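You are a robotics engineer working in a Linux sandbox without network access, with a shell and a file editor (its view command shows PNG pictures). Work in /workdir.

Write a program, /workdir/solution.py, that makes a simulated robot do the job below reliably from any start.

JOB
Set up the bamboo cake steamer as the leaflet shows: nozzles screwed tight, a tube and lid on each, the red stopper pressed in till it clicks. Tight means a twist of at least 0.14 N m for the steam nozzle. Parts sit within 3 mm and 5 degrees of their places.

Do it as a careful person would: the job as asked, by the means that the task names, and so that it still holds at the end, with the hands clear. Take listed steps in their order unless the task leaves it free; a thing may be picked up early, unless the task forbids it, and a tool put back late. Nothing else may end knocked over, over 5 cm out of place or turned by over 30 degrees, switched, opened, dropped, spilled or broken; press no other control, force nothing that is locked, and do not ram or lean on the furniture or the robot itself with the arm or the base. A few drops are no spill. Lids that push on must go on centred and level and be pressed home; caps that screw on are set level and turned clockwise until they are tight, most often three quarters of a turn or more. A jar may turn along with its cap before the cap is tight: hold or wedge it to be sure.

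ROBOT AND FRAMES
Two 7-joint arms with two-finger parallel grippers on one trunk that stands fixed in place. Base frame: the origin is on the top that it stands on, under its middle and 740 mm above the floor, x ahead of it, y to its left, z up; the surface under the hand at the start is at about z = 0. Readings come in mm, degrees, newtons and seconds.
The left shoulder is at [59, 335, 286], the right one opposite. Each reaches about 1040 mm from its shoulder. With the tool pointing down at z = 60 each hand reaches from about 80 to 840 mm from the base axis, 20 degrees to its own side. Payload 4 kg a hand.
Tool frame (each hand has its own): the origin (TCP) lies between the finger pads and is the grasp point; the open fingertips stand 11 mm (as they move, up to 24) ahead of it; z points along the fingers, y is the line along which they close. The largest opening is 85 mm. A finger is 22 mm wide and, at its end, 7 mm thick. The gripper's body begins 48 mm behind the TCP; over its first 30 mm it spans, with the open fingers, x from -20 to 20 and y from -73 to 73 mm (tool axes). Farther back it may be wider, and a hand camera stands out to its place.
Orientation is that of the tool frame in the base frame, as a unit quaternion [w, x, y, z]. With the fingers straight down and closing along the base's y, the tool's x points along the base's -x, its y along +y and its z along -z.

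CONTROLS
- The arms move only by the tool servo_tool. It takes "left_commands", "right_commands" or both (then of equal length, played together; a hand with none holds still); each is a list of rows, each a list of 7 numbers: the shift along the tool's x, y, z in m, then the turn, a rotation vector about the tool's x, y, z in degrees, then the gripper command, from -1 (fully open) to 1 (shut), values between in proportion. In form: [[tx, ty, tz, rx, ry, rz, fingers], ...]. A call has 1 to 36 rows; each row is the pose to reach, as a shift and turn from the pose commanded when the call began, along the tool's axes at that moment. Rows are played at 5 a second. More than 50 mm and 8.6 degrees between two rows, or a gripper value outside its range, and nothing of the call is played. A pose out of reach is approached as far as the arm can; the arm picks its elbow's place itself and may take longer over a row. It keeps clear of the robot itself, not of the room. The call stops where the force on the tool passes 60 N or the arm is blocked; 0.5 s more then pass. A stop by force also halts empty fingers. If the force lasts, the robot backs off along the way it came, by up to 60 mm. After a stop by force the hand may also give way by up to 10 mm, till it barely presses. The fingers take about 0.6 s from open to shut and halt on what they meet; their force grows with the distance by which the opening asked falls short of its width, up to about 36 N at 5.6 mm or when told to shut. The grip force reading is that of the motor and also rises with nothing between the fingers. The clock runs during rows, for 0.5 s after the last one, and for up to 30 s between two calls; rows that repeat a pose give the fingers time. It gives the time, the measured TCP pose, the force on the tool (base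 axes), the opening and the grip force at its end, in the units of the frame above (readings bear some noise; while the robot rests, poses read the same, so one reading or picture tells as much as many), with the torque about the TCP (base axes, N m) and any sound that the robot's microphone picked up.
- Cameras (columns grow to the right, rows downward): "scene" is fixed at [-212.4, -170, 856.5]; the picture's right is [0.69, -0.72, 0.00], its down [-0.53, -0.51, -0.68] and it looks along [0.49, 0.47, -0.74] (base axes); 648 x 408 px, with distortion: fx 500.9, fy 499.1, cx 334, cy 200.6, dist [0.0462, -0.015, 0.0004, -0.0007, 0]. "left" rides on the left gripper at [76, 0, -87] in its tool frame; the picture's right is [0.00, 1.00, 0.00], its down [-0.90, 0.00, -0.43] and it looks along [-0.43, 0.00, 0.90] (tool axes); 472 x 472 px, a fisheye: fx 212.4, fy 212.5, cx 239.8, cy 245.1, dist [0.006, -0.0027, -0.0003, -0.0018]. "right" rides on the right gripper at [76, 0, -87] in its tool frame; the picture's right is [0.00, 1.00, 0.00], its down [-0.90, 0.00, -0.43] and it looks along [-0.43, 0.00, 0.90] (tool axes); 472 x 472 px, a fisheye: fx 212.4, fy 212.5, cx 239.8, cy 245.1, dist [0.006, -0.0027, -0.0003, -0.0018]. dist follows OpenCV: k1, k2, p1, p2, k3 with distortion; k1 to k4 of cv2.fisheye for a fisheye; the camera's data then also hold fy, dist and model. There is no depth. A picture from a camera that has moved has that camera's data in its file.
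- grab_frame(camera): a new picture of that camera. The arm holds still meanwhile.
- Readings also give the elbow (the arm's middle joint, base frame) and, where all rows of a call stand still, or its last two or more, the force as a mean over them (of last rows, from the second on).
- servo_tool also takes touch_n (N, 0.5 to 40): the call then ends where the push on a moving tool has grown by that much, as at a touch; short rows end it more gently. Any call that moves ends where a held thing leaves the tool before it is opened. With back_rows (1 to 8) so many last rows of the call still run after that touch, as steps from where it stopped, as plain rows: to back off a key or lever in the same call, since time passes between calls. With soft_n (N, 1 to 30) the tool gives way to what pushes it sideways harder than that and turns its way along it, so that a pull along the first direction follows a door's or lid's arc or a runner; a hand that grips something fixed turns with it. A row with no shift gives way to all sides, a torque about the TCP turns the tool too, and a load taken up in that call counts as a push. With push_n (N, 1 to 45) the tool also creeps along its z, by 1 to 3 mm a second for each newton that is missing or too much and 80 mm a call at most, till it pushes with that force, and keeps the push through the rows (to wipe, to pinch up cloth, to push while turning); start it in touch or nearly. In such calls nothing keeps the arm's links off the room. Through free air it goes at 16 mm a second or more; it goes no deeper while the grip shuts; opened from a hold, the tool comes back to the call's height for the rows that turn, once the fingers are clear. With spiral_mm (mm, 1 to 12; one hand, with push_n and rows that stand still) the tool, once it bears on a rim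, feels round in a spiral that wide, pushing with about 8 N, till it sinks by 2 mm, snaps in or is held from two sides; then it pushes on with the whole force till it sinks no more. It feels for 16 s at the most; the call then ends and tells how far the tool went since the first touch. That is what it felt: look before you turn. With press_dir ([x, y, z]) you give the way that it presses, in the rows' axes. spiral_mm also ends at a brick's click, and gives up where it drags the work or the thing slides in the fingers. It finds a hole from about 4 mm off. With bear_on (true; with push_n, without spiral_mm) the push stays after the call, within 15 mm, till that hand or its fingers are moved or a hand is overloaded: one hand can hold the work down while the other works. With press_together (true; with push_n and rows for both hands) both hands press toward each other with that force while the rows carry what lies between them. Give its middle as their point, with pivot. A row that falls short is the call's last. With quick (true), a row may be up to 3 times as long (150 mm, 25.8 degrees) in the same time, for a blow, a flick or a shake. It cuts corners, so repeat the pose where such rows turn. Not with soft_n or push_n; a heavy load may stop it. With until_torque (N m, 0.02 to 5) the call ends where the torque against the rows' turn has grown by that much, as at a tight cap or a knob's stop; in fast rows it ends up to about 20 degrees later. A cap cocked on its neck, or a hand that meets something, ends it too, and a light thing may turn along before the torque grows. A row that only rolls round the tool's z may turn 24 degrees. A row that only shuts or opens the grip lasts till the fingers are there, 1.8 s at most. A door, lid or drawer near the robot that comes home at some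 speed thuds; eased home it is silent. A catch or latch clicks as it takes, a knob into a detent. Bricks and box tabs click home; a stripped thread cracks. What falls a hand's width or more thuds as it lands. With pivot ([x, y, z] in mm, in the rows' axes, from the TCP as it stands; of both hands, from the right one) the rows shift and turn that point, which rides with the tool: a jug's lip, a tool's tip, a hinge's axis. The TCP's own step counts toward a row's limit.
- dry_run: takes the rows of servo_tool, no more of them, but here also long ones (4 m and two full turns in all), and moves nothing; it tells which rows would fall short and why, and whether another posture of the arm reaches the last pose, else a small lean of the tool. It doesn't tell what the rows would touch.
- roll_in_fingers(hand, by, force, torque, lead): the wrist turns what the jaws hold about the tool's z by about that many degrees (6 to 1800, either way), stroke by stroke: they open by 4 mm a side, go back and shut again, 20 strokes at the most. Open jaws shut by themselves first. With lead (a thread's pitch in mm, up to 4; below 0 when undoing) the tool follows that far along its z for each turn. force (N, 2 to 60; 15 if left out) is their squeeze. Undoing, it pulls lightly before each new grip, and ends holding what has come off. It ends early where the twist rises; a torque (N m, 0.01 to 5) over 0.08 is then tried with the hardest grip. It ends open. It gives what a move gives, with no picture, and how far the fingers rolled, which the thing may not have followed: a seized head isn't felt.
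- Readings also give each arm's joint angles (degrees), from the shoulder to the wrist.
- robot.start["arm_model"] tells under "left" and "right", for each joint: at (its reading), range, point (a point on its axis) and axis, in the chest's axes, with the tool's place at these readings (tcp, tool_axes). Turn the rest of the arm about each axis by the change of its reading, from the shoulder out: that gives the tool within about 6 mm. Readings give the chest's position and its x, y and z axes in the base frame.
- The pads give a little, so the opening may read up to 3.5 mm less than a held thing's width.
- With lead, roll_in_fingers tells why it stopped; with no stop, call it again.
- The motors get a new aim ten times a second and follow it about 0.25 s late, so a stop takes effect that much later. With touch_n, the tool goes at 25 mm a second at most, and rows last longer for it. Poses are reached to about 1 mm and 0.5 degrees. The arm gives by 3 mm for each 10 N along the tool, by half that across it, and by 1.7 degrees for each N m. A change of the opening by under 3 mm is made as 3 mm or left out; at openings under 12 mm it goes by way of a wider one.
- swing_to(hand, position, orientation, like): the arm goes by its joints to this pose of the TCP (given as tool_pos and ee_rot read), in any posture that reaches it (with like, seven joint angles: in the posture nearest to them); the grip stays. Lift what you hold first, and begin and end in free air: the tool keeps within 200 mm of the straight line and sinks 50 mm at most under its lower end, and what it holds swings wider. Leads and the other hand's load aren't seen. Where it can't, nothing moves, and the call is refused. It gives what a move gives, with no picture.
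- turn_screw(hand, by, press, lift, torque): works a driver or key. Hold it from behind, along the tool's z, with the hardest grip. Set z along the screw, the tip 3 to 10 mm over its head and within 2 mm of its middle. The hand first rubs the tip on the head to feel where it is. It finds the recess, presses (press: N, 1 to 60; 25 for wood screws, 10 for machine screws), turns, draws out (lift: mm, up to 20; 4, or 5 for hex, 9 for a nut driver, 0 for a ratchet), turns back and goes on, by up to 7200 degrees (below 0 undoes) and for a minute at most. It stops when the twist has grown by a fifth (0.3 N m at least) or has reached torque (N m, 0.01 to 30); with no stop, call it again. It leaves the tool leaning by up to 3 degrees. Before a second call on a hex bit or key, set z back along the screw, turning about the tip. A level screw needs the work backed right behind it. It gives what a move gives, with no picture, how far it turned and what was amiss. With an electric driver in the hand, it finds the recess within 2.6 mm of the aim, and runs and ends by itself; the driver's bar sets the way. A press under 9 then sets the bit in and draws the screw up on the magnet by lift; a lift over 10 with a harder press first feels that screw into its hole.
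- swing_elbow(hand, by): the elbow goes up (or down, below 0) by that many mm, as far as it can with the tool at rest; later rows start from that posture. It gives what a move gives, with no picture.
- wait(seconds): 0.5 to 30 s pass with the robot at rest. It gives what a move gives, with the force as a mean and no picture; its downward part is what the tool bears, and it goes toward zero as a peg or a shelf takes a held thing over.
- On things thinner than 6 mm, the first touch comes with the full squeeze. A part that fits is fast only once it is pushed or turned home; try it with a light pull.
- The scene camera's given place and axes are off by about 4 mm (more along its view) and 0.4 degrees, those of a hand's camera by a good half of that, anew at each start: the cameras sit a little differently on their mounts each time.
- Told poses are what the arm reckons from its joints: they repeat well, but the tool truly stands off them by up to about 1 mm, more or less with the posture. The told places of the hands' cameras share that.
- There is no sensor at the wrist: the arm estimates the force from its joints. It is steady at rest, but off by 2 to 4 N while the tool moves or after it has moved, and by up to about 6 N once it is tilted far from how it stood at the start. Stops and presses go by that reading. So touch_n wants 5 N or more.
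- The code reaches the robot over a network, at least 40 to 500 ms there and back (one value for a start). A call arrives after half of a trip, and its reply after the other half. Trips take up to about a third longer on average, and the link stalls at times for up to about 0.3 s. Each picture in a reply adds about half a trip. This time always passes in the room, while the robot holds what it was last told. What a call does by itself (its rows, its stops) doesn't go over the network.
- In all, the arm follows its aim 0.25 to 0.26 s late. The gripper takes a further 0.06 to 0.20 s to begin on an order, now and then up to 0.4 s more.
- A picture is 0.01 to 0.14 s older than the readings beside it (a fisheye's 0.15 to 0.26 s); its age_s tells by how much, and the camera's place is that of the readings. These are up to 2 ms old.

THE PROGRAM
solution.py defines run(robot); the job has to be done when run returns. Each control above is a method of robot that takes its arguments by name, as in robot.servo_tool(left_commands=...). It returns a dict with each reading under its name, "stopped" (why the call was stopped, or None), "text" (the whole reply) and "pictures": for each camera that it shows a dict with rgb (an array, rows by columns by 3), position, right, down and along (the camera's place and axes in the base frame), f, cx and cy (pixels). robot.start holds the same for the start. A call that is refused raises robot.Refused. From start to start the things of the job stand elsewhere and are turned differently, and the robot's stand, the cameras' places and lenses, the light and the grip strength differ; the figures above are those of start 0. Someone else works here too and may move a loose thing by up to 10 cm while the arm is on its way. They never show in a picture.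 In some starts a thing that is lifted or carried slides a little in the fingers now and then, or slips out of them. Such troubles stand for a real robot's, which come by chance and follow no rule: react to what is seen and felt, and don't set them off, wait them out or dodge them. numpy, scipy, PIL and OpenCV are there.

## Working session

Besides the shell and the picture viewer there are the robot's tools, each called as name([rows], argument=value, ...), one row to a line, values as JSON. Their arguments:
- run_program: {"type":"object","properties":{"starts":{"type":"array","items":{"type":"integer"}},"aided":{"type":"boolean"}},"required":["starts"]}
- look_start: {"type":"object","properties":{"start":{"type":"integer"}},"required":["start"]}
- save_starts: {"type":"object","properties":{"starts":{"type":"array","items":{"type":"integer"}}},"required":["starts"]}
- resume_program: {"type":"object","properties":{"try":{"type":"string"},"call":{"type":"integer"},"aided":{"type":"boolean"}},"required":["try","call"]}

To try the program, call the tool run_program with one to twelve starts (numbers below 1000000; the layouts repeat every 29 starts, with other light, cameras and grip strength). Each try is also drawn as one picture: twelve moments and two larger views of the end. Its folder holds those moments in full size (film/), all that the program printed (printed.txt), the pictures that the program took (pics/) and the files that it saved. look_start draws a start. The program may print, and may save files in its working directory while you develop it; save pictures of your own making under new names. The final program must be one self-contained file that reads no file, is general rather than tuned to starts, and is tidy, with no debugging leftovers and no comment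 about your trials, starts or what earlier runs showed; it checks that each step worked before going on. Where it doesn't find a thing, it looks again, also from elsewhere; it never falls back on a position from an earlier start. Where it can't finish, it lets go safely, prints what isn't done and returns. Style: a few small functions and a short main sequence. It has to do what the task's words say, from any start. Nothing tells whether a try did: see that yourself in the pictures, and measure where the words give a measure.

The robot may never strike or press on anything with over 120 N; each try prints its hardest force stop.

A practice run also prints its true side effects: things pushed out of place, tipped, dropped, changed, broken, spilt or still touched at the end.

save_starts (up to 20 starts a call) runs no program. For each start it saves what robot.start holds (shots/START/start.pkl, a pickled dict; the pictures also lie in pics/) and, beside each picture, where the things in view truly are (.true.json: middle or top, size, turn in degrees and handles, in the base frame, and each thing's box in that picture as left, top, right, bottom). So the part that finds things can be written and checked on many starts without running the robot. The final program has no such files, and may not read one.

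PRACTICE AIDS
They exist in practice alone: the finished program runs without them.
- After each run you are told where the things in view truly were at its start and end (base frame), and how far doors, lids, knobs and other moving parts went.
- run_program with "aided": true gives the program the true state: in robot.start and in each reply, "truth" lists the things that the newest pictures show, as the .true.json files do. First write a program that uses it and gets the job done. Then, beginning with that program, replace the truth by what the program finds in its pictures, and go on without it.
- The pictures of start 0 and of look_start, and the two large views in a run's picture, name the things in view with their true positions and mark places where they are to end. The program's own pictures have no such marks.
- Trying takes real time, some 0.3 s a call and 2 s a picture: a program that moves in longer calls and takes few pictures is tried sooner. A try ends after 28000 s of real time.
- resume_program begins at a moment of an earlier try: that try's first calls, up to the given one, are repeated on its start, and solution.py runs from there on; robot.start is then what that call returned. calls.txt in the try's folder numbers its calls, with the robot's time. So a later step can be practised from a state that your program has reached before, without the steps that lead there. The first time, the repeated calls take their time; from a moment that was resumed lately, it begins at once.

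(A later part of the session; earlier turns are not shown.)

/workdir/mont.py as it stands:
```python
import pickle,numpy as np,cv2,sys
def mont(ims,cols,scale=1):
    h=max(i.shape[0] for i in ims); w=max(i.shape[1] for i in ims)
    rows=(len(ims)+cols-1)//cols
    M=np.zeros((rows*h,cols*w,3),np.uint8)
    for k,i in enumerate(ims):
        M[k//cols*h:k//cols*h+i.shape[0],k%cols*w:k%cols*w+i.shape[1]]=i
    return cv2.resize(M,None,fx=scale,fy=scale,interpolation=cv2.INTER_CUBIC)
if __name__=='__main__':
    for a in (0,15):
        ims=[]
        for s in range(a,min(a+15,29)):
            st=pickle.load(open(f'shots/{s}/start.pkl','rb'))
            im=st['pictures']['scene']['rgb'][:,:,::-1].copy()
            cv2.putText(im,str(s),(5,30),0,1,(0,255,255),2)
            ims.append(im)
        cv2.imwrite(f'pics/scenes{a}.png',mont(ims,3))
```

run_program(starts=[200,201,202,203,204,205,206,207,208,209,210,211], aided=false)

```text
start 200: the program ran to its end; ended at 711 s after 257 calls; force stops 0; side effects: none; picture: runs/021_start200/film.png
truly, at the start (base frame, mm): steam chest middle [402.0, 158.0, 48.0], turned -96.0 degrees; bamboo tube middle [177.0, 309.0, 40.0], turned -87.0 degrees; tube lid middle [136.0, 112.0, 17.0], turned -151.0 degrees; bamboo tube middle [463.0, 565.0, 40.0], turned 54.0 degrees; tube lid middle [200.0, 40.0, 17.0], turned -2.0 degrees; bamboo tube middle [200.0, -44.0, 40.0], turned 179.0 degrees; tube lid middle [273.0, 569.0, 17.0], turned -149.0 degrees; steam nozzle middle [133.0, 193.0, 14.0], turned -171.0 degrees; steam nozzle middle [395.0, -109.0, 14.0], turned 102.0 degrees; steam nozzle middle [432.0, 412.0, 14.0], turned -51.0 degrees; filler stopper middle [258.0, 238.0, 15.0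], turned -82.0 degrees; leaflet middle [655.0, 73.0, 133.0], turned -81.0 degrees; grated palm sugar jar middle [710.0, 520.0, 55.0], turned -96.0 degrees; coarse rice flour box middle [730.0, 650.0, 80.0], turned -82.0 degrees
truly, at the end (base frame, mm): steam chest middle [402.0, 158.0, 48.0], turned -96.0 degrees; bamboo tube middle [406.0, 189.0, 126.0], turned -138.0 degrees; tube lid middle [406.0, 189.0, 175.0], turned -131.0 degrees; bamboo tube middle [414.0, 270.0, 126.0], turned -29.0 degrees; tube lid middle [397.0, 107.0, 175.0], turned 48.0 degrees; bamboo tube middle [397.0, 107.0, 126.0], turned -125.0 degrees; tube lid middle [414.0, 271.0, 175.0], turned 132.0 degrees; steam nozzle middle [405.0, 188.0, 95.0], turned -172.0 degrees; filler stopper middle [389.0, 33.0, 98.0], turned -123.0 degrees; grated palm sugar jar middle [710.0, 520.0, 55.0], turned -96.0 degrees; coarse rice flour box middle [730.0, 650.0, 80.0], turned -82.0 degrees
fit nozzle 3 - the nozzle is not in the fingers

start 201: the program ran to its end; ended at 727 s after 254 calls; force stops 0; side effects: none; picture: runs/021_start201/film.png
truly, at the start (base frame, mm): steam chest middle [388.0, 12.0, 48.0], turned -90.0 degrees; bamboo tube middle [236.0, 334.0, 40.0], turned -95.0 degrees; tube lid middle [240.0, -203.0, 17.0], turned -43.0 degrees; bamboo tube middle [439.0, 274.0, 40.0], turned 139.0 degrees; tube lid middle [298.0, -394.0, 17.0], turned -175.0 degrees; bamboo tube middle [406.0, -352.0, 40.0], turned -141.0 degrees; tube lid middle [102.0, -14.0, 17.0], turned 55.0 degrees; steam nozzle middle [248.0, 270.0, 14.0], turned 95.0 degrees; steam nozzle middle [160.0, -150.0, 14.0], turned -123.0 degrees; steam nozzle middle [345.0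, 254.0, 14.0], turned 16.0 degrees; filler stopper middle [194.0, 29.0, 15.0], turned -32.0 degrees; leaflet middle [641.0, 75.0, 133.0], turned -79.0 degrees; kopitiam cup middle [697.0, -532.0, 33.0], turned -60.0 degrees
truly, at the end (base frame, mm): steam chest middle [388.0, 12.0, 48.0], turned -90.0 degrees; bamboo tube middle [387.0, 124.0, 126.0], turned -159.0 degrees; tube lid middle [388.0, 42.0, 175.0], turned -79.0 degrees; bamboo tube middle [388.0, 41.0, 126.0], turned 107.0 degrees; tube lid middle [388.0, -40.0, 175.0], turned -79.0 degrees; bamboo tube middle [388.0, -41.0, 126.0], turned -80.0 degrees; tube lid middle [387.0, 124.0, 175.0], turned 63.0 degrees; steam nozzle middle [388.0, 124.0, 95.0], turned -50.0 degrees; steam nozzle middle [388.0, -40.0, 95.0], turned -86.0 degrees; steam nozzle middle [388.0, 42.0, 95.0], turned -1.0 degrees; filler stopper middle [388.0, -114.0, 98.0], turned -94.0 degrees; kopitiam cup middle [697.0, -532.0, 33.0], turned -60.0 degrees; coarse rice flour box middle [730.0, 500.0, 80.0], turned -82.0 degrees

start 202: the program ran to its end; ended at 691 s after 246 calls; force stops 0; side effects: none; picture: runs/021_start202/film.png
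truly, at the start (base frame, mm): steam chest middle [425.0, -91.0, 48.0], turned -94.0 degrees; bamboo tube middle [411.0, 196.0, 40.0], turned -122.0 degrees; tube lid middle [201.0, -236.0, 17.0], turned -165.0 degrees; bamboo tube middle [140.0, 162.0, 40.0], turned -67.0 degrees; tube lid middle [262.0, 175.0, 17.0], turned -9.0 degrees; bamboo tube middle [165.0, -42.0, 40.0], turned -37.0 degrees; tube lid middle [225.0, 282.0, 17.0], turned -178.0 degrees; steam nozzle middle [445.0, 358.0, 14.0], turned -41.0 degrees; steam nozzle middle [470.0, -343.0, 14.0], turned 160.0 degrees; steam nozzle middle [282.0, 89.0, 14.0], turned 57.0 degrees; filler stopper middle [250.0, -160.0, 15.0], turned 73.0 degrees; leaflet middle [655.0, -107.0, 133.0], turned -92.0 degrees; grated palm sugar jar middle [710.0, 320.0, 55.0], turned -96.0 degrees
truly, at the end (base frame, mm): steam chest middle [425.0, -91.0, 48.0], turned -94.0 degrees; bamboo tube middle [432.0, 21.0, 126.0], turned -146.0 degrees; tube lid middle [421.0, -143.0, 175.0], turned -135.0 degrees; bamboo tube middle [427.0, -61.0, 126.0], turned -56.0 degrees; tube lid middle [427.0, -61.0, 175.0], turned -15.0 degrees; bamboo tube middle [421.0, -142.0, 126.0], turned -2.0 degrees; tube lid middle [432.0, 22.0, 175.0], turned 98.0 degrees; steam nozzle middle [432.0, 21.0, 95.0], turned -99.0 degrees; steam nozzle middle [421.0, -143.0, 95.0], turned 19.0 degrees; steam nozzle middle [427.0, -61.0, 95.0], turned 36.0 degrees; filler stopper middle [416.0, -217.0, 98.0], turned 13.0 degrees; kopitiam cup middle [697.0, -582.0, 33.0], turned -60.0 degrees; coarse rice flour box middle [730.0, 450.0, 80.0], turned -82.0 degrees

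start 203: the program ran to its end; ended at 855 s after 311 calls; force stops 0; side effects: none; picture: runs/021_start203/film.png
truly, at the start (base frame, mm): steam chest middle [375.0, 278.0, 48.0], turned -96.0 degrees; bamboo tube middle [310.0, 564.0, 40.0], turned -14.0 degrees; tube lid middle [58.0, 142.0, 17.0], turned 155.0 degrees; bamboo tube middle [490.0, 523.0, 40.0], turned -115.0 degrees; tube lid middle [129.0, 208.0, 17.0], turned 79.0 degrees; bamboo tube middle [250.0, -38.0, 40.0], turned 17.0 degrees; tube lid middle [212.0, 146.0, 17.0], turned 20.0 degrees; steam nozzle middle [215.0, 427.0, 14.0], turned -8.0 degrees; steam nozzle middle [339.0, -49.0, 14.0], turned -117.0 degrees; steam nozzle middle [197.0, 526.0, 14.0], turned -176.0 degrees; filler stopper middle [202.0, 228.0, 15.0], turned -145.0 degrees; leaflet middle [642.0, 204.0, 133.0], turned -105.0 degrees; grated palm sugar jar middle [710.0, 620.0, 55.0], turned -96.0 degrees; coarse rice flour box middle [730.0, 750.0, 80.0], turned -82.0 degrees
truly, at the end (base frame, mm): steam chest middle [375.0, 278.0, 48.0], turned -96.0 degrees; bamboo tube middle [387.0, 390.0, 126.0], turned -47.0 degrees; tube lid middle [370.0, 227.0, 175.0], turned 115.0 degrees; bamboo tube middle [378.0, 308.0, 126.0], turned -143.0 degrees; tube lid middle [388.0, 390.0, 175.0], turned 73.0 degrees; bamboo tube middle [369.0, 227.0, 126.0], turned 76.0 degrees; tube lid middle [378.0, 309.0, 175.0], turned 42.0 degrees; steam nozzle middle [378.0, 308.0, 95.0], turned -162.0 degrees; steam nozzle middle [369.0, 226.0, 95.0], turned -124.0 degrees; steam nozzle middle [387.0, 389.0, 95.0], turned 65.0 degrees; filler stopper middle [361.0, 153.0, 98.0], turned -153.0 degrees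; grated palm sugar jar middle [710.0, 620.0, 55.0], turned -96.0 degrees
fit nozzle 1 - the nozzle is not in the fingers
fit nozzle 2 - it needs a new grip
fit lid 3 - it needs a new grip
fit lid 3 - it needs a new grip

start 204: the program ran to its end; ended at 662 s after 254 calls; force stops 0; side effects: none; picture: runs/021_start204/film.png
truly, at the start (base frame, mm): steam chest middle [383.0, 41.0, 48.0], turned 96.0 degrees; bamboo tube middle [351.0, 297.0, 40.0], turned -45.0 degrees; tube lid middle [280.0, -229.0, 17.0], turned 73.0 degrees; bamboo tube middle [178.0, 380.0, 40.0], turned 3.0 degrees; tube lid middle [87.0, -153.0, 17.0], turned 135.0 degrees; bamboo tube middle [204.0, -101.0, 40.0], turned 85.0 degrees; tube lid middle [130.0, 31.0, 17.0], turned -103.0 degrees; steam nozzle middle [217.0, -30.0, 14.0], turned -150.0 degrees; steam nozzle middle [109.0, -79.0, 14.0], turned 94.0 degrees; steam nozzle middle [219.0, 78.0, 14.0], turned -117.0 degrees; filler stopper middle [346.0, -224.0, 15.0], turned 44.0 degrees; kopitiam cup middle [647.0, -482.0, 33.0], turned -60.0 degrees; leaflet middle [618.0, 31.0, 133.0], turned -88.0 degrees
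truly, at the end (base frame, mm): steam chest middle [383.0, 41.0, 48.0], turned 96.0 degrees; bamboo tube middle [386.0, 11.0, 126.0], turned -79.0 degrees; tube lid middle [396.0, -70.0, 175.0], turned 97.0 degrees; bamboo tube middle [377.0, 93.0, 126.0], turned -74.0 degrees; tube lid middle [387.0, 12.0, 175.0], turned -172.0 degrees; bamboo tube middle [395.0, -70.0, 126.0], turned 121.0 degrees; tube lid middle [378.0, 93.0, 175.0], turned -102.0 degrees; steam nozzle middle [386.0, 11.0, 95.0], turned -105.0 degrees; steam nozzle middle [395.0, -70.0, 95.0], turned 141.0 degrees; filler stopper middle [370.0, 166.0, 98.0], turned 100.0 degrees; coarse rice flour box middle [680.0, 550.0, 80.0], turned -82.0 degrees; kopitiam cup middle [647.0, -482.0, 33.0], turned -60.0 degrees; grated palm sugar jar middle [660.0, 420.0, 55.0], turned -96.0 degrees
fit tube 1 - it needs a new grip

start 205: the program ran to its end; ended at 741 s after 271 calls; force stops 0; side effects: none; picture: runs/021_start205/film.png
truly, at the start (base frame, mm): steam chest middle [423.0, 286.0, 48.0], turned 103.0 degrees; bamboo tube middle [501.0, 558.0, 40.0], turned 49.0 degrees; tube lid middle [298.0, -68.0, 17.0], turned -30.0 degrees; bamboo tube middle [177.0, 263.0, 40.0], turned -151.0 degrees; tube lid middle [523.0, -116.0, 17.0], turned 27.0 degrees; bamboo tube middle [220.0, -95.0, 40.0], turned -37.0 degrees; tube lid middle [405.0, 26.0, 17.0], turned 66.0 degrees; steam nozzle middle [99.0, 427.0, 14.0], turned -176.0 degrees; steam nozzle middle [258.0, -199.0, 14.0], turned 6.0 degrees; steam nozzle middle [294.0, 16.0, 14.0], turned 90.0 degrees; filler stopper middle [111.0, 65.0, 15.0], turned -59.0 degrees; leaflet middle [675.0, 245.0,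 133.0], turned -87.0 degrees; kopitiam cup middle [697.0, -382.0, 33.0], turned -60.0 degrees
truly, at the end (base frame, mm): steam chest middle [423.0, 286.0, 48.0], turned 103.0 degrees; bamboo tube middle [412.0, 337.0, 126.0], turned -89.0 degrees; tube lid middle [430.0, 256.0, 175.0], turned 40.0 degrees; bamboo tube middle [430.0, 256.0, 126.0], turned -177.0 degrees; tube lid middle [449.0, 176.0, 175.0], turned 61.0 degrees; bamboo tube middle [448.0, 177.0, 126.0], turned 34.0 degrees; tube lid middle [412.0, 337.0, 175.0], turned 112.0 degrees; steam nozzle middle [412.0, 336.0, 95.0], turned -172.0 degrees; steam nozzle middle [448.0, 176.0, 95.0], turned 67.0 degrees; steam nozzle middle [430.0, 256.0, 95.0], turned 58.0 degrees; filler stopper middle [396.0, 409.0, 98.0], turned 18.0 degrees; grated palm sugar jar middle [710.0, 520.0, 55.0], turned -96.0 degrees; coarse rice flour box middle [730.0, 650.0, 80.0], turned -82.0 degrees
fit nozzle 2 - the nozzle is not in the fingers
fit nozzle 1 - it needs a new grip

start 206: the program ran to its end; ended at 690 s after 247 calls; force stops 0; side effects: none; picture: runs/021_start206/film.png
truly, at the start (base frame, mm): steam chest middle [376.0, 43.0, 48.0], turned -84.0 degrees; bamboo tube middle [442.0, 304.0, 40.0], turned 88.0 degrees; tube lid middle [219.0, -2.0, 17.0], turned 0.0 degrees; bamboo tube middle [220.0, 295.0, 40.0], turned 76.0 degrees; tube lid middle [129.0, 38.0, 17.0], turned -37.0 degrees; bamboo tube middle [244.0, -333.0, 40.0], turned 118.0 degrees; tube lid middle [119.0, -46.0, 17.0], turned 98.0 degrees; steam nozzle middle [205.0, 157.0, 14.0], turned -129.0 degrees; steam nozzle middle [225.0, -128.0, 14.0], turned 132.0 degrees; steam nozzle middle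 [68.0, -141.0, 14.0], turned -107.0 degrees; filler stopper middle [471.0, -203.0, 15.0], turned 49.0 degrees; leaflet middle [631.0, 46.0, 133.0], turned -88.0 degrees; kopitiam cup middle [697.0, -482.0, 33.0], turned -60.0 degrees
truly, at the end (base frame, mm): steam chest middle [376.0, 43.0, 48.0], turned -84.0 degrees; bamboo tube middle [364.0, 155.0, 126.0], turned 50.0 degrees; tube lid middle [373.0, 74.0, 175.0], turned -7.0 degrees; bamboo tube middle [372.0, 73.0, 126.0], turned -77.0 degrees; tube lid middle [364.0, 156.0, 175.0], turned -45.0 degrees; bamboo tube middle [381.0, -8.0, 126.0], turned 162.0 degrees; tube lid middle [382.0, -8.0, 175.0], turned 132.0 degrees; steam nozzle middle [364.0, 155.0, 95.0], turned -150.0 degrees; steam nozzle middle [373.0, 73.0, 95.0], turned 137.0 degrees; steam nozzle middle [381.0, -9.0, 95.0], turned -43.0 degrees; filler stopper middle [388.0, -82.0, 98.0], turned 50.0 degrees; coarse rice flour box middle [730.0, 550.0, 80.0], turned -82.0 degrees; kopitiam cup middle [697.0, -482.0, 33.0], turned -60.0 degrees; grated palm sugar jar middle [710.0, 420.0, 55.0], turned -96.0 degrees

start 207: the program ran to its end; ended at 683 s after 246 calls; force stops 0; side effects: none; picture: runs/021_start207/film.png
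truly, at the start (base frame, mm): steam chest middle [361.0, 48.0, 48.0], turned -92.0 degrees; bamboo tube middle [326.0, 418.0, 40.0], turned 131.0 degrees; tube lid middle [128.0, -16.0, 17.0], turned -152.0 degrees; bamboo tube middle [420.0, 330.0, 40.0], turned -115.0 degrees; tube lid middle [224.0, -46.0, 17.0], turned 120.0 degrees; bamboo tube middle [414.0, -278.0, 40.0], turned -86.0 degrees; tube lid middle [307.0, 309.0, 17.0], turned -89.0 degrees; steam nozzle middle [201.0, 233.0, 14.0], turned 141.0 degrees; steam nozzle middle [282.0, -224.0, 14.0], turned -151.0 degrees; steam nozzle middle [125.0, 103.0, 14.0], turned -146.0 degrees; filler stopper middle [210.0, 54.0, 15.0], turned -2.0 degrees; leaflet middle [599.0, 129.0, 133.0], turned -80.0 degrees
truly, at the end (base frame, mm): steam chest middle [361.0, 48.0, 48.0], turned -92.0 degrees; bamboo tube middle [365.0, 160.0, 126.0], turned 72.0 degrees; tube lid middle [361.0, 78.0, 175.0], turned -137.0 degrees; bamboo tube middle [362.0, 79.0, 126.0], turned -145.0 degrees; tube lid middle [358.0, -3.0, 175.0], turned 165.0 degrees; bamboo tube middle [358.0, -3.0, 126.0], turned -24.0 degrees; tube lid middle [365.0, 160.0, 175.0], turned -166.0 degrees; steam nozzle middle [365.0, 160.0, 95.0], turned 63.0 degrees; steam nozzle middle [359.0, -4.0, 95.0], turned -132.0 degrees; steam nozzle middle [362.0, 78.0, 95.0], turned -129.0 degrees; filler stopper middle [356.0, -78.0, 98.0], turned -44.0 degrees; coarse rice flour box middle [730.0, 550.0, 80.0], turned -82.0 degrees; kopitiam cup middle [697.0, -482.0, 33.0], turned -60.0 degrees

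start 208: the program ran to its end; ended at 645 s after 345 calls; force stops 0; side effects: none; picture: runs/021_start208/film.png
truly, at the start (base frame, mm): steam chest middle [450.0, 155.0, 48.0], turned 82.0 degrees; bamboo tube middle [233.0, 621.0, 40.0], turned -144.0 degrees; tube lid middle [247.0, -158.0, 17.0], turned -9.0 degrees; bamboo tube middle [165.0, 288.0, 40.0], turned 57.0 degrees; tube lid middle [278.0, 288.0, 17.0], turned -61.0 degrees; bamboo tube middle [273.0, 56.0, 40.0], turned 148.0 degrees; tube lid middle [197.0, 423.0, 17.0], turned 155.0 degrees; steam nozzle middle [458.0, 507.0, 14.0], turned -165.0 degrees; steam nozzle middle [151.0, 200.0, 14.0], turned 47.0 degrees; steam nozzle middle [48.0, 172.0, 14.0], turned 100.0 degrees; filler stopper middle [278.0, 209.0, 15.0], turned 179.0 degrees; grated palm sugar jar middle [710.0, 620.0, 55.0], turned -96.0 degrees; coarse rice flour box middle [730.0, 750.0, 80.0], turned -82.0 degrees; leaflet middle [690.0, 282.0, 133.0], turned -89.0 degrees
truly, at the end (base frame, mm): steam chest middle [373.0, 87.0, 49.0], turned 61.0 degrees; bamboo tube middle [233.0, 621.0, 40.0], turned -144.0 degrees; bamboo tube middle [165.0, 288.0, 40.0], turned 57.0 degrees; tube lid middle [278.0, 288.0, 17.0], turned -61.0 degrees; bamboo tube middle [241.0, 38.0, 40.0], turned 136.0 degrees; tube lid middle [197.0, 423.0, 17.0], turned 155.0 degrees; steam nozzle middle [327.0, 180.0, 14.0], turned 165.0 degrees; steam nozzle middle [360.0, 60.0, 101.0], turned -106.0 degrees; steam nozzle middle [319.0, -11.0, 97.0], turned 23.0 degrees; filler stopper middle [436.0, 196.0, 99.0], turned -179.0 degrees; grated palm sugar jar middle [710.0, 620.0, 55.0], turned -96.0 degrees
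fit nozzle 2 - the nozzle is not in the fingers
fit nozzle 2 - it needs a new grip
fit nozzle 2 - the nozzle is not in the fingers
fit nozzle 2 - the nozzle is not in the fingers
fit nozzle 2 - the nozzle is not as it was seen
fit nozzle 2 - no nozzle is found within reach
Not done: the nozzle on seat 2
Not done: the nozzle on seat 1
Not done: the tube on seat 3
Not done: the tube on seat 2
Not done: the tube on seat 1
Not done: the lid on seat 3
Not done: the lid on seat 2
Not done: the lid on seat 1

start 209: the program ran to its end; ended at 696 s after 266 calls; force stops 0; side effects: none; picture: runs/021_start209/film.png
truly, at the start (base frame, mm): steam chest middle [430.0, 75.0, 48.0], turned -95.0 degrees; bamboo tube middle [201.0, 394.0, 40.0], turned -96.0 degrees; tube lid middle [76.0, -240.0, 17.0], turned -48.0 degrees; bamboo tube middle [277.0, 254.0, 40.0], turned 31.0 degrees; tube lid middle [219.0, -159.0, 17.0], turned 76.0 degrees; bamboo tube middle [250.0, -85.0, 40.0], turned -79.0 degrees; tube lid middle [126.0, -79.0, 17.0], turned -156.0 degrees; steam nozzle middle [270.0, 443.0, 14.0], turned 180.0 degrees; steam nozzle middle [445.0, -230.0, 14.0], turned 48.0 degrees; steam nozzle middle [230.0, 102.0, 14.0], turned 70.0 degrees; filler stopper middle [113.0, 212.0, 15.0], turned 13.0 degrees; leaflet middle [673.0, 24.0, 133.0], turned -87.0 degrees
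truly, at the end (base frame, mm): steam chest middle [430.0, 76.0, 48.0], turned -95.0 degrees; bamboo tube middle [441.0, 188.0, 126.0], turned 125.0 degrees; tube lid middle [425.0, 25.0, 175.0], turned 3.0 degrees; bamboo tube middle [433.0, 106.0, 126.0], turned -14.0 degrees; tube lid middle [433.0, 106.0, 175.0], turned 93.0 degrees; bamboo tube middle [425.0, 24.0, 126.0], turned -32.0 degrees; tube lid middle [441.0, 188.0, 175.0], turned -104.0 degrees; steam nozzle middle [441.0, 187.0, 95.0], turned 95.0 degrees; steam nozzle middle [425.0, 24.0, 95.0], turned 59.0 degrees; steam nozzle middle [433.0, 105.0, 95.0], turned -3.0 degrees; filler stopper middle [418.0, -50.0, 98.0], turned -34.0 degrees; coarse rice flour box middle [730.0, 550.0, 80.0], turned -82.0 degrees; kopitiam cup middle [697.0, -482.0, 33.0], turned -60.0 degrees; grated palm sugar jar middle [710.0, 420.0, 55.0], turned -96.0 degrees
fit stopper 0 - the stopper is not in the fingers
fit lid 1 - it needs a new grip

start 210: the program ran to its end; ended at 955 s after 457 calls; force stops 0; side effects: none; picture: runs/021_start210/film.png
truly, at the start (base frame, mm): steam chest middle [389.0, -17.0, 48.0], turned -100.0 degrees; bamboo tube middle [240.0, 174.0, 40.0], turned -114.0 degrees; tube lid middle [217.0, -67.0, 17.0], turned 86.0 degrees; bamboo tube middle [415.0, 280.0, 40.0], turned -111.0 degrees; tube lid middle [137.0, 107.0, 17.0], turned 12.0 degrees; bamboo tube middle [393.0, -350.0, 40.0], turned -147.0 degrees; tube lid middle [365.0, 453.0, 17.0], turned -12.0 degrees; steam nozzle middle [37.0, 121.0, 14.0], turned 28.0 degrees; steam nozzle middle [293.0, -305.0, 14.0], turned 37.0 degrees; steam nozzle middle [183.0, 254.0, 14.0], turned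 119.0 degrees; filler stopper middle [348.0, 274.0, 15.0], turned 177.0 degrees; coarse rice flour box middle [730.0, 500.0, 80.0], turned -82.0 degrees; grated palm sugar jar middle [710.0, 370.0, 55.0], turned -96.0 degrees; leaflet middle [654.0, 59.0, 133.0], turned -89.0 degrees
truly, at the end (base frame, mm): steam chest middle [389.0, -17.0, 48.0], turned -100.0 degrees; bamboo tube middle [240.0, 174.0, 40.0], turned -114.0 degrees; tube lid middle [217.0, -67.0, 17.0], turned 86.0 degrees; bamboo tube middle [415.0, 280.0, 40.0], turned -111.0 degrees; tube lid middle [137.0, 107.0, 17.0], turned 12.0 degrees; bamboo tube middle [393.0, -350.0, 40.0], turned -147.0 degrees; tube lid middle [365.0, 453.0, 17.0], turned -12.0 degrees; steam nozzle middle [37.0, 121.0, 14.0], turned 28.0 degrees; steam nozzle middle [293.0, -305.0, 14.0], turned 37.0 degrees; steam nozzle middle [183.0, 254.0, 14.0], turned 119.0 degrees; filler stopper middle [348.0, 274.0, 15.0], turned 177.0 degrees; kopitiam cup middle [697.0, -532.0, 33.0], turned -60.0 degrees; coarse rice flour box middle [730.0, 500.0, 80.0], turned -82.0 degrees
look_round - the chest is not where it was
look_round - the chest is not where it was
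look_round - the chest is not where it was
look_round - the chest is not where it was
look_round - the chest is not where it was
look_round - the chest is not where it was
look_round - the chest is not where it was
look_round - the chest is not where it was
look_round - the chest is not where it was
look_round - the chest is not where it was
look_round - the chest is not where it was
look_round - the chest is not where it was
look_round - the chest is not where it was
look_round - the chest is not where it was
look_round - the chest is not where it was
look_round - the chest is not where it was
look_round - the chest is not where it was
look_round - the chest is not where it was
look_round - the chest is not where it was
look_round - the chest is not where it was
Not done: the stopper on seat 0
Not done: the nozzle on seat 1
Not done: the nozzle on seat 2
Not done: the nozzle on seat 3
Not done: the tube on seat 1
Not done: the tube on seat 2
Not done: the tube on seat 3
Not done: the lid on seat 1
Not done: the lid on seat 2
Not done: the lid on seat 3

start 211: the program ran to its end; ended at 743 s after 280 calls; force stops 0; side effects: none; picture: runs/021_start211/film.png
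truly, at the start (base frame, mm): steam chest middle [323.0, 71.0, 48.0], turned -93.0 degrees; bamboo tube middle [468.0, 332.0, 40.0], turned 113.0 degrees; tube lid middle [284.0, -180.0, 17.0], turned 141.0 degrees; bamboo tube middle [113.0, -8.0, 40.0], turned -155.0 degrees; tube lid middle [194.0, -107.0, 17.0], turned 16.0 degrees; bamboo tube middle [363.0, -307.0, 40.0], turned -92.0 degrees; tube lid middle [150.0, 375.0, 17.0], turned -119.0 degrees; steam nozzle middle [191.0, 11.0, 14.0], turned -94.0 degrees; steam nozzle middle [152.0, -317.0, 14.0], turned -122.0 degrees; steam nozzle middle [91.0, -171.0, 14.0], turned -1.0 degrees; filler stopper middle [140.0, 116.0, 15.0], turned 67.0 degrees; leaflet middle [607.0, 27.0, 133.0], turned -96.0 degrees; grated palm sugar jar middle [660.0, 420.0, 55.0], turned -96.0 degrees; coarse rice flour box middle [680.0, 550.0, 80.0], turned -82.0 degrees
truly, at the end (base frame, mm): steam chest middle [323.0, 71.0, 48.0], turned -93.0 degrees; bamboo tube middle [327.0, 183.0, 126.0], turned 96.0 degrees; tube lid middle [321.0, 18.0, 175.0], turned 175.0 degrees; bamboo tube middle [324.0, 101.0, 126.0], turned 148.0 degrees; tube lid middle [323.0, 102.0, 175.0], turned 60.0 degrees; bamboo tube middle [321.0, 19.0, 126.0], turned -35.0 degrees; tube lid middle [328.0, 183.0, 175.0], turned -126.0 degrees; steam nozzle middle [328.0, 183.0, 95.0], turned -32.0 degrees; filler stopper middle [318.0, -55.0, 98.0], turned 27.0 degrees; coarse rice flour box middle [680.0, 550.0, 80.0], turned -82.0 degrees; kopitiam cup middle [647.0, -482.0, 33.0], turned -60.0 degrees; grated palm sugar jar middle [660.0, 420.0, 55.0], turned -96.0 degrees
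fit nozzle 1 - it needs a new grip
fit lid 3 - it needs a new grip
```

View /workdir/runs/021_start208/film.png

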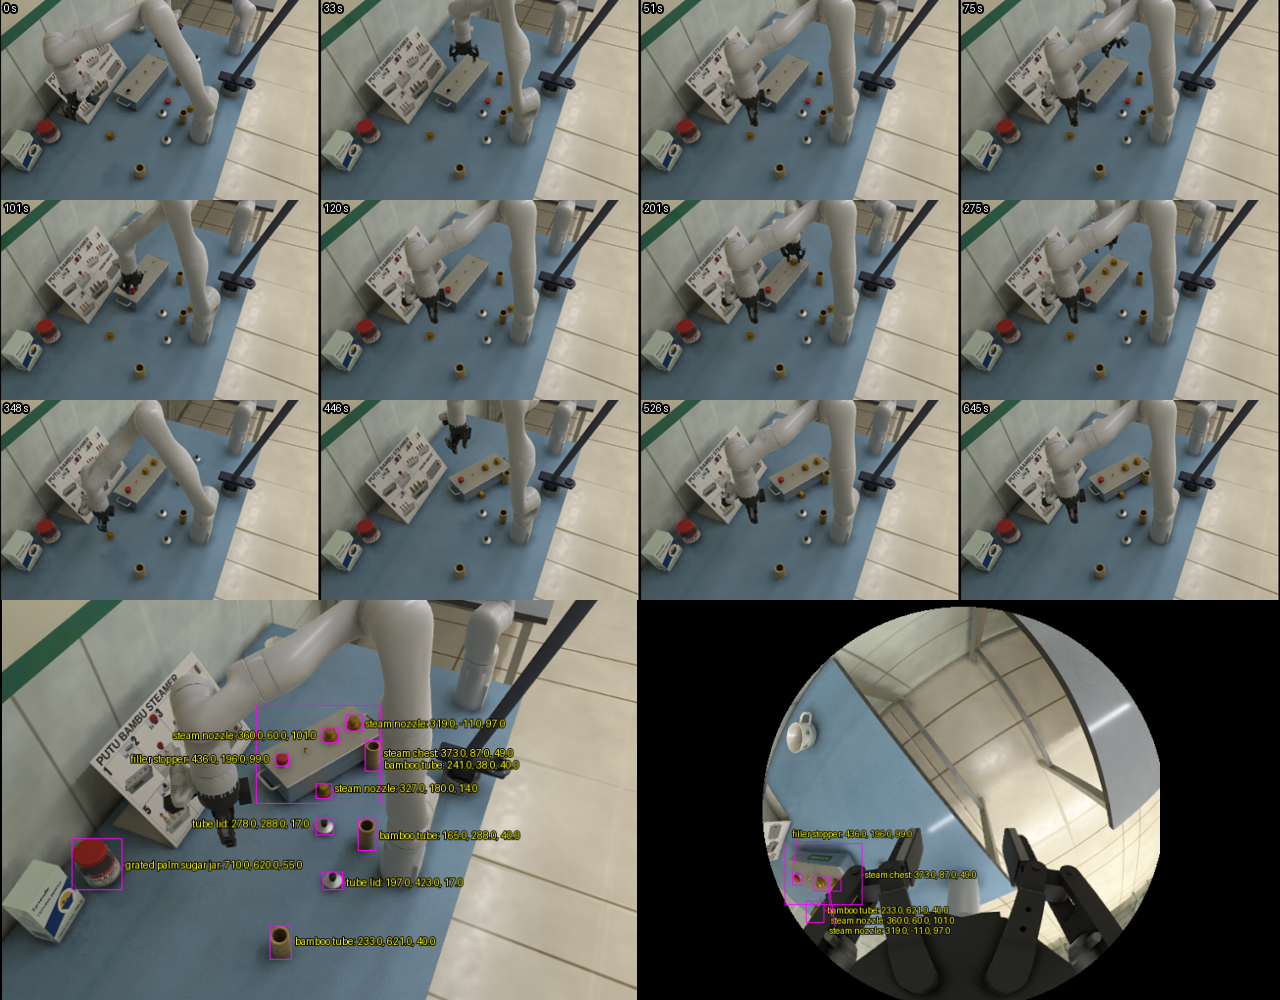

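```bash
cd /workdir && cp solution.py solution_021.py && cp -r src src_v7; ls runs/021_start208 runs/021_start210; ls runs/021_start208/pics | wc -l; ls runs/021_start210/pics | head -30; head -c 1500 runs/021_start208/calls.txt; cat m.py; cat logs.py
```

```text
runs/021_start208:
calls.txt
film
film.png
pics
printed.txt
solution.py

runs/021_start210:
calls.txt
film
film.png
pics
printed.txt
solution.py
166
000_left.json
000_left.png
000_right.json
000_right.png
000_scene.json
000_scene.png
007_left.json
007_left.png
011_left.json
011_left.png
015_left.json
015_left.png
019_left.json
019_left.png
023_left.json
023_left.png
028_left.json
028_left.png
033_left.json
033_left.png
037_left.json
037_left.png
041_left.json
041_left.png
045_left.json
045_left.png
050_left.json
050_left.png
055_left.json
055_left.png
1 8.8 s swing_to
2 16.1 s swing_to
3 19.4 s servo_tool
4 20.5 s wait
5 20.6 s grab_frame
6 25.4 s servo_tool
7 27.9 s swing_elbow
8 29.0 s wait
9 29.1 s grab_frame
10 32.8 s servo_tool
11 33.9 s wait
12 34.1 s grab_frame
13 37.6 s servo_tool
14 38.7 s swing_elbow
15 39.8 s wait
16 39.9 s grab_frame
17 43.5 s servo_tool
18 45.2 s swing_elbow
19 46.3 s wait
20 46.4 s grab_frame
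21 51.2 s servo_tool
22 52.1 s swing_elbow
23 56.6 s servo_tool
24 57.7 s wait
25 57.8 s grab_frame
26 61.3 s servo_tool
27 62.8 s swing_elbow
28 63.9 s wait
29 64.0 s grab_frame
30 67.4 s servo_tool
31 69.0 s swing_elbow
32 70.1 s wait
33 70.1 s grab_frame
34 73.7 s servo_tool
35 75.3 s swing_elbow
36 76.4 s wait
37 76.5 s grab_frame
38 81.5 s servo_tool
39 85.3 s servo_tool
40 86.2 s swing_elbow
41 90.8 s servo_tool
42 91.8 s wait
43 91.9 s grab_frame
44 96.1 s servo_tool
45 97.8 s servo_tool
46 100.2 s servo_tool
47 101.2 s wait
48 101.3 s grab_frame
49 102.6 s servo_tool
50 103.3 s servo_tool
51 104.9 s servo_tool
52 106.1 s servo_tool
53 106.9 s servo_tool
54 108.1 s servo_tool
55 109.8 s servo_tool
56 111.6 s servo_tool
57 113.4 s servo_tool
58 114.2 s servo_tool
59 115.5 s servo_tool
60 116.5 s wait
61 116.6 s grab_frame
62 119.7 s servo_tool
63 120.5 s swing_elbow
64 125.9 s servo_tool
65 129.4 s servo_tool
66 130.5 s wait
67 130.6 s grab_frame
68 135.7 s servo_tool
69 137.0 s servo_tool
70 140.6 s servo_tool
71 141.7 s wait
72 141.8 s grab_frame
73 143.2 s servo_tool
74 144.0 s servo_tool
75 145import sys,cv2,numpy as np
from mont import mont
# usage: m.py out cols scale rot files...
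out,cols,scale,rot=sys.argv[1],int(sys.argv[2]),float(sys.argv[3]),int(sys.argv[4])
ims=[]
for f in sys.argv[5:]:
    im=cv2.imread(f)
    if rot: im=im[::-1,::-1].copy()
    cv2.putText(im,f.split('/')[-1][:-4],(2,14),0,.5,(0,255,255),1)
    ims.append(im)
cv2.imwrite(out,mont(ims,cols,scale))
from dbg import *
import re,glob,json
np.set_printoptions(precision=1,suppress=True,linewidth=200)
import os
def logfile(run): return f'runs/{run}/log.txt' if os.path.exists(f'runs/{run}/log.txt') else f'runs/{run}/printed.txt'
def err(run,side):
    m=re.findall(rf'calibrate: {side} err (\[.*?\])',open(logfile(run)).read()); return eval(m[-1]) if m else [0]*6
def pics(run):
    """call number -> dict(file, side, opening, lines)"""
    files=[f for f in sorted(glob.glob(f'runs/{run}/pics/*.png'),key=lambda f:int(f.split('/')[-1].split('_')[0])) if '/000_' not in f]
    out={};op={'l':85,'r':85};cur=None
    for line in open(logfile(run)):
        m=re.match(r'\s+#(\d+) pic (\w+)',line)
        if m:
            if len(out)>=len(files): break
            cur=out[int(m[1])]=dict(file=files[len(out)],side=m[2],opening=op[m[2][0]],lines=[],run=run); continue
        m=re.match(r'\s+#\d+ [\d.]+ ([lr]) .* o([\d.]+) J',line)
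        if m: op[m[1]]=float(m[2]); cur=None
        elif cur is not None: cur['lines'].append(line.strip())
    return out
def vw(p): return view_of(p['file'],p['opening'],err(p['run'],p['side']))
def tile(v,p,size,parts=None,n=400): return cv2.resize(crop(v,p,size,S=12,parts=[p] if parts is None else parts),(n,n),interpolation=cv2.INTER_AREA)
```

```bash
cd /workdir && sed -n 75,200p runs/021_start208/calls.txt | tr '\n' ';' ; echo; ls runs/021_start208/pics/*.png | xargs -n1 basename | tr '\n' ' '; ls runs/021_start208/film; cat runs/021_start208/printed.txt | head -40
```

```text
75 145.5 s servo_tool;76 146.8 s servo_tool;77 148.4 s servo_tool;78 150.1 s servo_tool;79 152.0 s servo_tool;80 201.1 s roll_in_fingers;81 202.4 s servo_tool;82 203.2 s servo_tool;83 205.2 s servo_tool;84 207.1 s servo_tool;85 247.3 s roll_in_fingers;86 248.6 s servo_tool;87 249.6 s servo_tool;88 250.7 s wait;89 250.8 s grab_frame;90 254.4 s servo_tool;91 255.5 s wait;92 255.6 s grab_frame;93 260.1 s servo_tool;94 261.2 s servo_tool;95 265.8 s servo_tool;96 267.7 s servo_tool;97 268.8 s wait;98 268.9 s grab_frame;99 270.1 s servo_tool;100 270.9 s servo_tool;101 272.1 s servo_tool;102 274.0 s servo_tool;103 275.1 s wait;104 275.2 s grab_frame;105 280.2 s servo_tool;106 281.3 s wait;107 281.3 s grab_frame;108 283.8 s servo_tool;109 284.9 s wait;110 284.9 s grab_frame;111 287.8 s servo_tool;112 288.9 s wait;113 288.9 s grab_frame;114 293.9 s servo_tool;115 294.6 s servo_tool;116 295.5 s swing_elbow;117 296.7 s servo_tool;118 297.6 s swing_elbow;119 298.6 s wait;120 298.7 s grab_frame;121 302.0 s servo_tool;122 303.1 s wait;123 303.2 s grab_frame;124 306.4 s servo_tool;125 307.5 s wait;126 307.6 s grab_frame;127 311.1 s servo_tool;128 312.1 s wait;129 312.2 s grab_frame;130 317.3 s servo_tool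;131 318.5 s servo_tool;132 319.4 s swing_elbow;133 320.5 s wait;134 320.5 s grab_frame;135 323.2 s servo_tool;136 324.1 s swing_elbow;137 325.3 s servo_tool;138 326.2 s swing_elbow;139 327.2 s wait;140 327.3 s grab_frame;141 330.2 s servo_tool;142 331.3 s wait;143 331.3 s grab_frame;144 334.6 s servo_tool;145 335.6 s wait;146 335.7 s grab_frame;147 338.9 s servo_tool;148 340.0 s wait;149 340.1 s grab_frame;150 344.1 s servo_tool;151 345.0 s swing_elbow;152 347.2 s servo_tool;153 348.2 s wait;154 348.3 s grab_frame;155 352.8 s servo_tool;156 354.0 s servo_tool;157 358.6 s servo_tool;158 359.5 s servo_tool;159 360.6 s wait;160 360.7 s grab_frame;161 361.8 s servo_tool;162 362.5 s servo_tool;163 363.6 s servo_tool;164 380.8 s servo_tool;165 381.5 s servo_tool;166 384.2 s servo_tool;167 385.8 s servo_tool;168 387.1 s servo_tool;169 388.0 s servo_tool;170 388.8 s servo_tool;171 390.2 s servo_tool;172 391.2 s wait;173 391.3 s grab_frame;174 395.2 s servo_tool;175 396.3 s wait;176 396.4 s grab_frame;177 400.2 s servo_tool;178 401.5 s servo_tool;179 403.0 s servo_tool;180 404.2 s servo_tool;181 405.5 s servo_tool;182 406.6 s wait;183 406.7 s grab_frame;184 409.8 s servo_tool;185 410.9 s wait;186 410.9 s grab_frame;187 414.8 s servo_tool;188 416.1 s servo_tool;189 420.9 s servo_tool;190 422.2 s servo_tool;191 423.4 s servo_tool;192 424.4 s wait;193 424.5 s grab_frame;194 428.0 s servo_tool;195 429.1 s wait;196 429.2 s grab_frame;197 431.4 s servo_tool;198 432.5 s wait;199 432.6 s grab_frame;200 435.2 s servo_tool;
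000_left.png 000_right.png 000_scene.png 007_left.png 012_left.png 016_left.png 021_left.png 026_left.png 033_right.png 038_right.png 043_right.png 048_right.png 056_left.png 063_left.png 078_left.png 086_right.png 092_right.png 112_right.png 115_right.png 122_right.png 129_right.png 132_right.png 135_right.png 138_right.png 146_left.png 149_left.png 152_left.png 156_left.png 161_left.png 167_right.png 171_right.png 174_right.png 177_right.png 183_left.png 189_left.png 203_left.png 206_left.png 214_left.png 217_left.png 225_left.png 228_left.png 231_left.png 234_left.png 237_left.png 241_left.png 244_left.png 247_left.png 251_left.png 254_left.png 257_left.png 261_left.png 266_left.png 272_right.png 275_right.png 279_right.png 282_right.png 285_right.png 289_right.png 292_right.png 295_right.png 298_right.png 306_left.png 309_left.png 312_left.png 315_left.png 321_left.png 327_right.png 330_right.png 333_right.png 336_right.png 340_left.png 344_left.png 347_left.png 350_left.png 354_left.png 357_left.png 360_left.png 363_left.png 369_left.png 374_right.png 377_right.png 380_right.png 383_right.png 00_0s.png
01_33s.png
02_51s.png
03_75s.png
04_101s.png
05_120s.png
06_201s.png
07_275s.png
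08_348s.png
09_446s.png
10_526s.png
11_645s.png
fit nozzle 2 - the nozzle is not in the fingers
fit nozzle 2 - it needs a new grip
fit nozzle 2 - the nozzle is not in the fingers
fit nozzle 2 - the nozzle is not in the fingers
fit nozzle 2 - the nozzle is not as it was seen
fit nozzle 2 - no nozzle is found within reach
Not done: the nozzle on seat 2
Not done: the nozzle on seat 1
Not done: the tube on seat 3
Not done: the tube on seat 2
Not done: the tube on seat 1
Not done: the lid on seat 3
Not done: the lid on seat 2
Not done: the lid on seat 1
```

```bash
cd /workdir && P=runs/021_start208/pics && python m.py /tmp/a.png 4 0.8 1 $P/115_right.png $P/122_right.png $P/129_right.png $P/183_left.png $P/189_left.png $P/203_left.png $P/206_left.png $P/214_left.png $P/217_left.png $P/225_left.png $P/228_left.png $P/231_left.png
```

```text
(no output)
```

View /tmp/a.png

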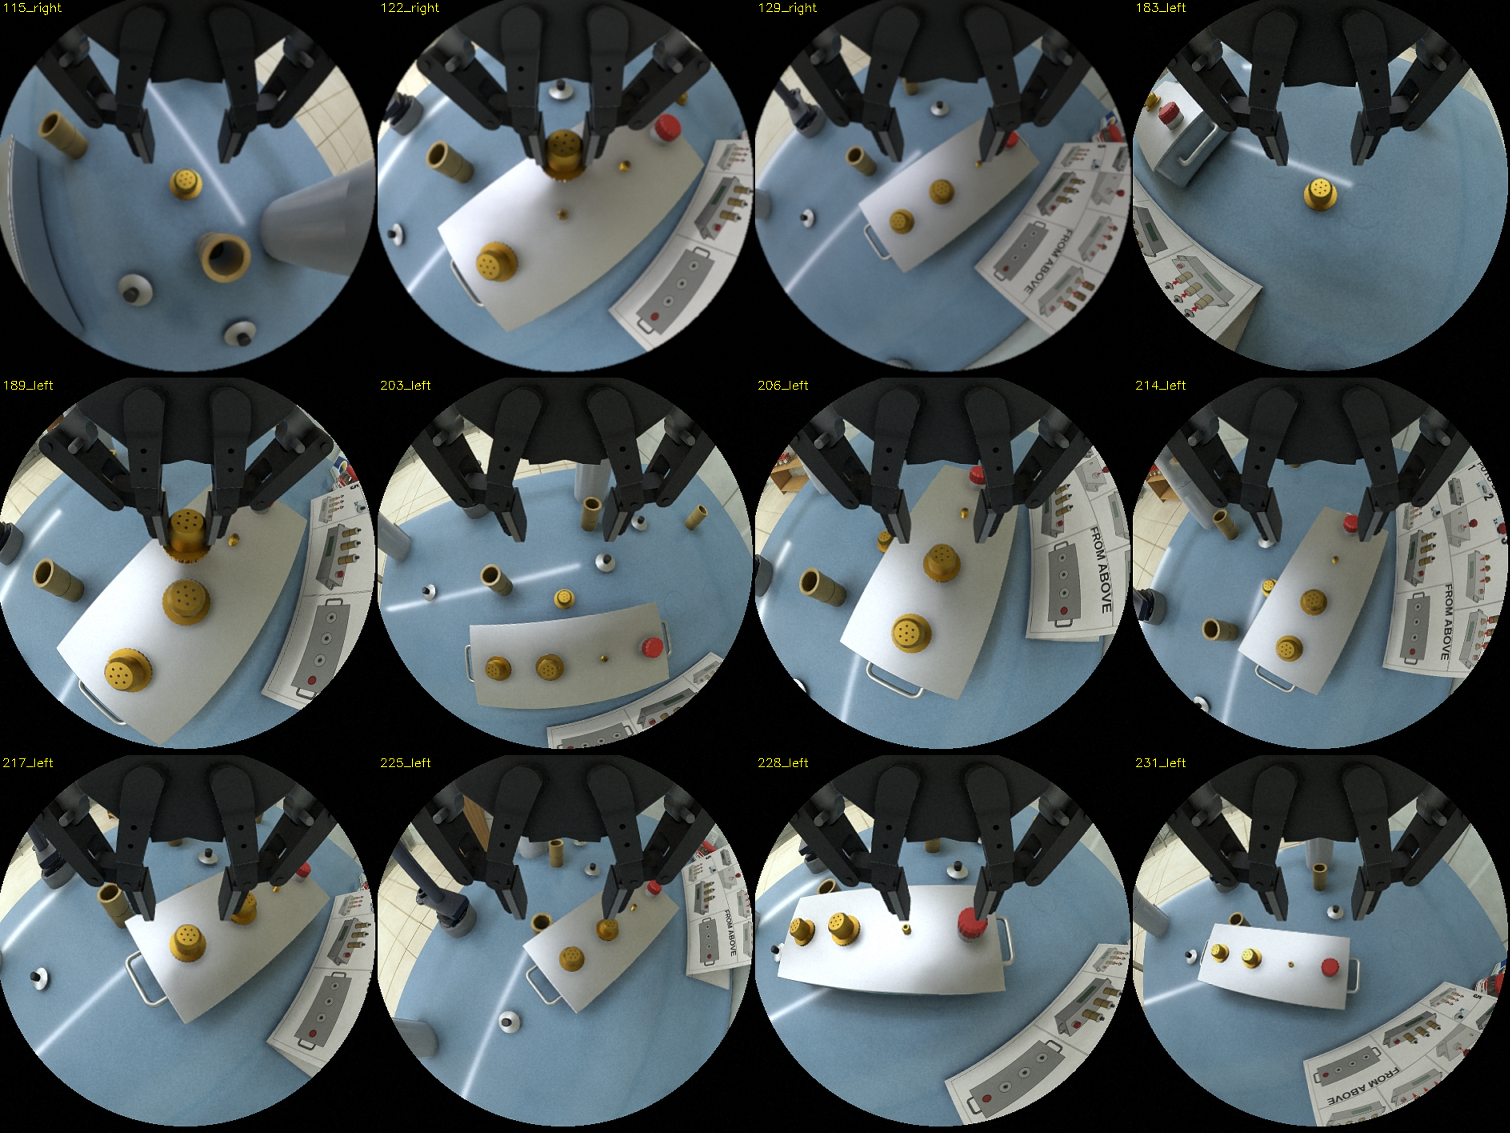

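```bash
cd /workdir && P=runs/021_start210/pics && python m.py /tmp/a.png 4 0.8 1 $(ls $P/*.png | grep -v 000_ | head -12); cat dbg.py; sed -n 1,40p runs/021_start210/calls.txt | tr '\n' ';'
```

```text
from core import *; from data import *
COL=dict(table=(90,60,30),steel=(170,170,170),yellow=(0,220,255),red=(0,0,255),dark=(0,0,0),knob=(255,0,255))
def classes(v):
    im=np.full(v.light.shape+(3,),60,np.uint8)
    for k in ('table','steel','yellow','red','dark','knob'): im[v.masks[k]>0]=COL[k]
    return im
def crop(v,p,size=40,S=6,im=None,parts=None):
    c=np.round(v.project(p.middle)).astype(int); src=v.picture['rgb'][:,:,::-1] if im is None else im
    M=np.float32([[S,0,-(c[0]-size/2)*S+ (S-1)/2*0],[0,S,-(c[1]-size/2)*S]])
    out=cv2.warpAffine(src,M,(size*S,size*S),flags=cv2.INTER_CUBIC if im is None else cv2.INTER_NEAREST)
    for q in parts or []:
        for col,loc,px in v.outlines(q):
            cv2.polylines(out,[np.int32((px@M[:,:2].T+M[:,2])*16)],True,(0,255,0),1,cv2.LINE_AA,4)
    return out
from vis import load
CAM=np.array([[0,1,0],[-.904,0,-.427],[-.427,0,.904]])
def view_of(f,opening=85,err=np.zeros(6)):
    p=load(f); A=np.array([p[k] for k in('right','down','along')]); R=A.T@CAM; H=R@TO_TOOL
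    pose=np.r_[p['position']-R@[76,0,-87],bearing_of(H[:,1])-90,bearing_of((H[2,2],-H[2,0]))]
    return View(p,pose,opening,np.array(err,float))
def grid(ims,cols):
    ims=ims+[ims[0]*0]*(-len(ims)%cols)
    return np.vstack([np.hstack(ims[i:i+cols]) for i in range(0,len(ims),cols)])
1 9.0 s swing_to;2 16.8 s swing_to;3 19.8 s servo_tool;4 21.2 s wait;5 21.5 s grab_frame;6 24.3 s servo_tool;7 25.7 s wait;8 26.1 s grab_frame;9 29.5 s servo_tool;10 30.8 s wait;11 31.2 s grab_frame;12 35.5 s servo_tool;13 36.9 s wait;14 37.2 s grab_frame;15 40.7 s servo_tool;16 42.1 s wait;17 42.4 s grab_frame;18 46.0 s servo_tool;19 47.2 s swing_elbow;20 48.6 s wait;21 48.9 s grab_frame;22 54.3 s servo_tool;23 55.4 s servo_tool;24 56.7 s wait;25 57.1 s grab_frame;26 61.8 s servo_tool;27 63.1 s wait;28 63.5 s grab_frame;29 68.1 s servo_tool;30 69.5 s wait;31 69.9 s grab_frame;32 74.4 s servo_tool;33 75.8 s wait;34 76.2 s grab_frame;35 81.5 s servo_tool;36 82.6 s servo_tool;37 83.9 s wait;38 84.3 s grab_frame;39 85.6 s servo_tool;40 86.7 s servo_tool;
```

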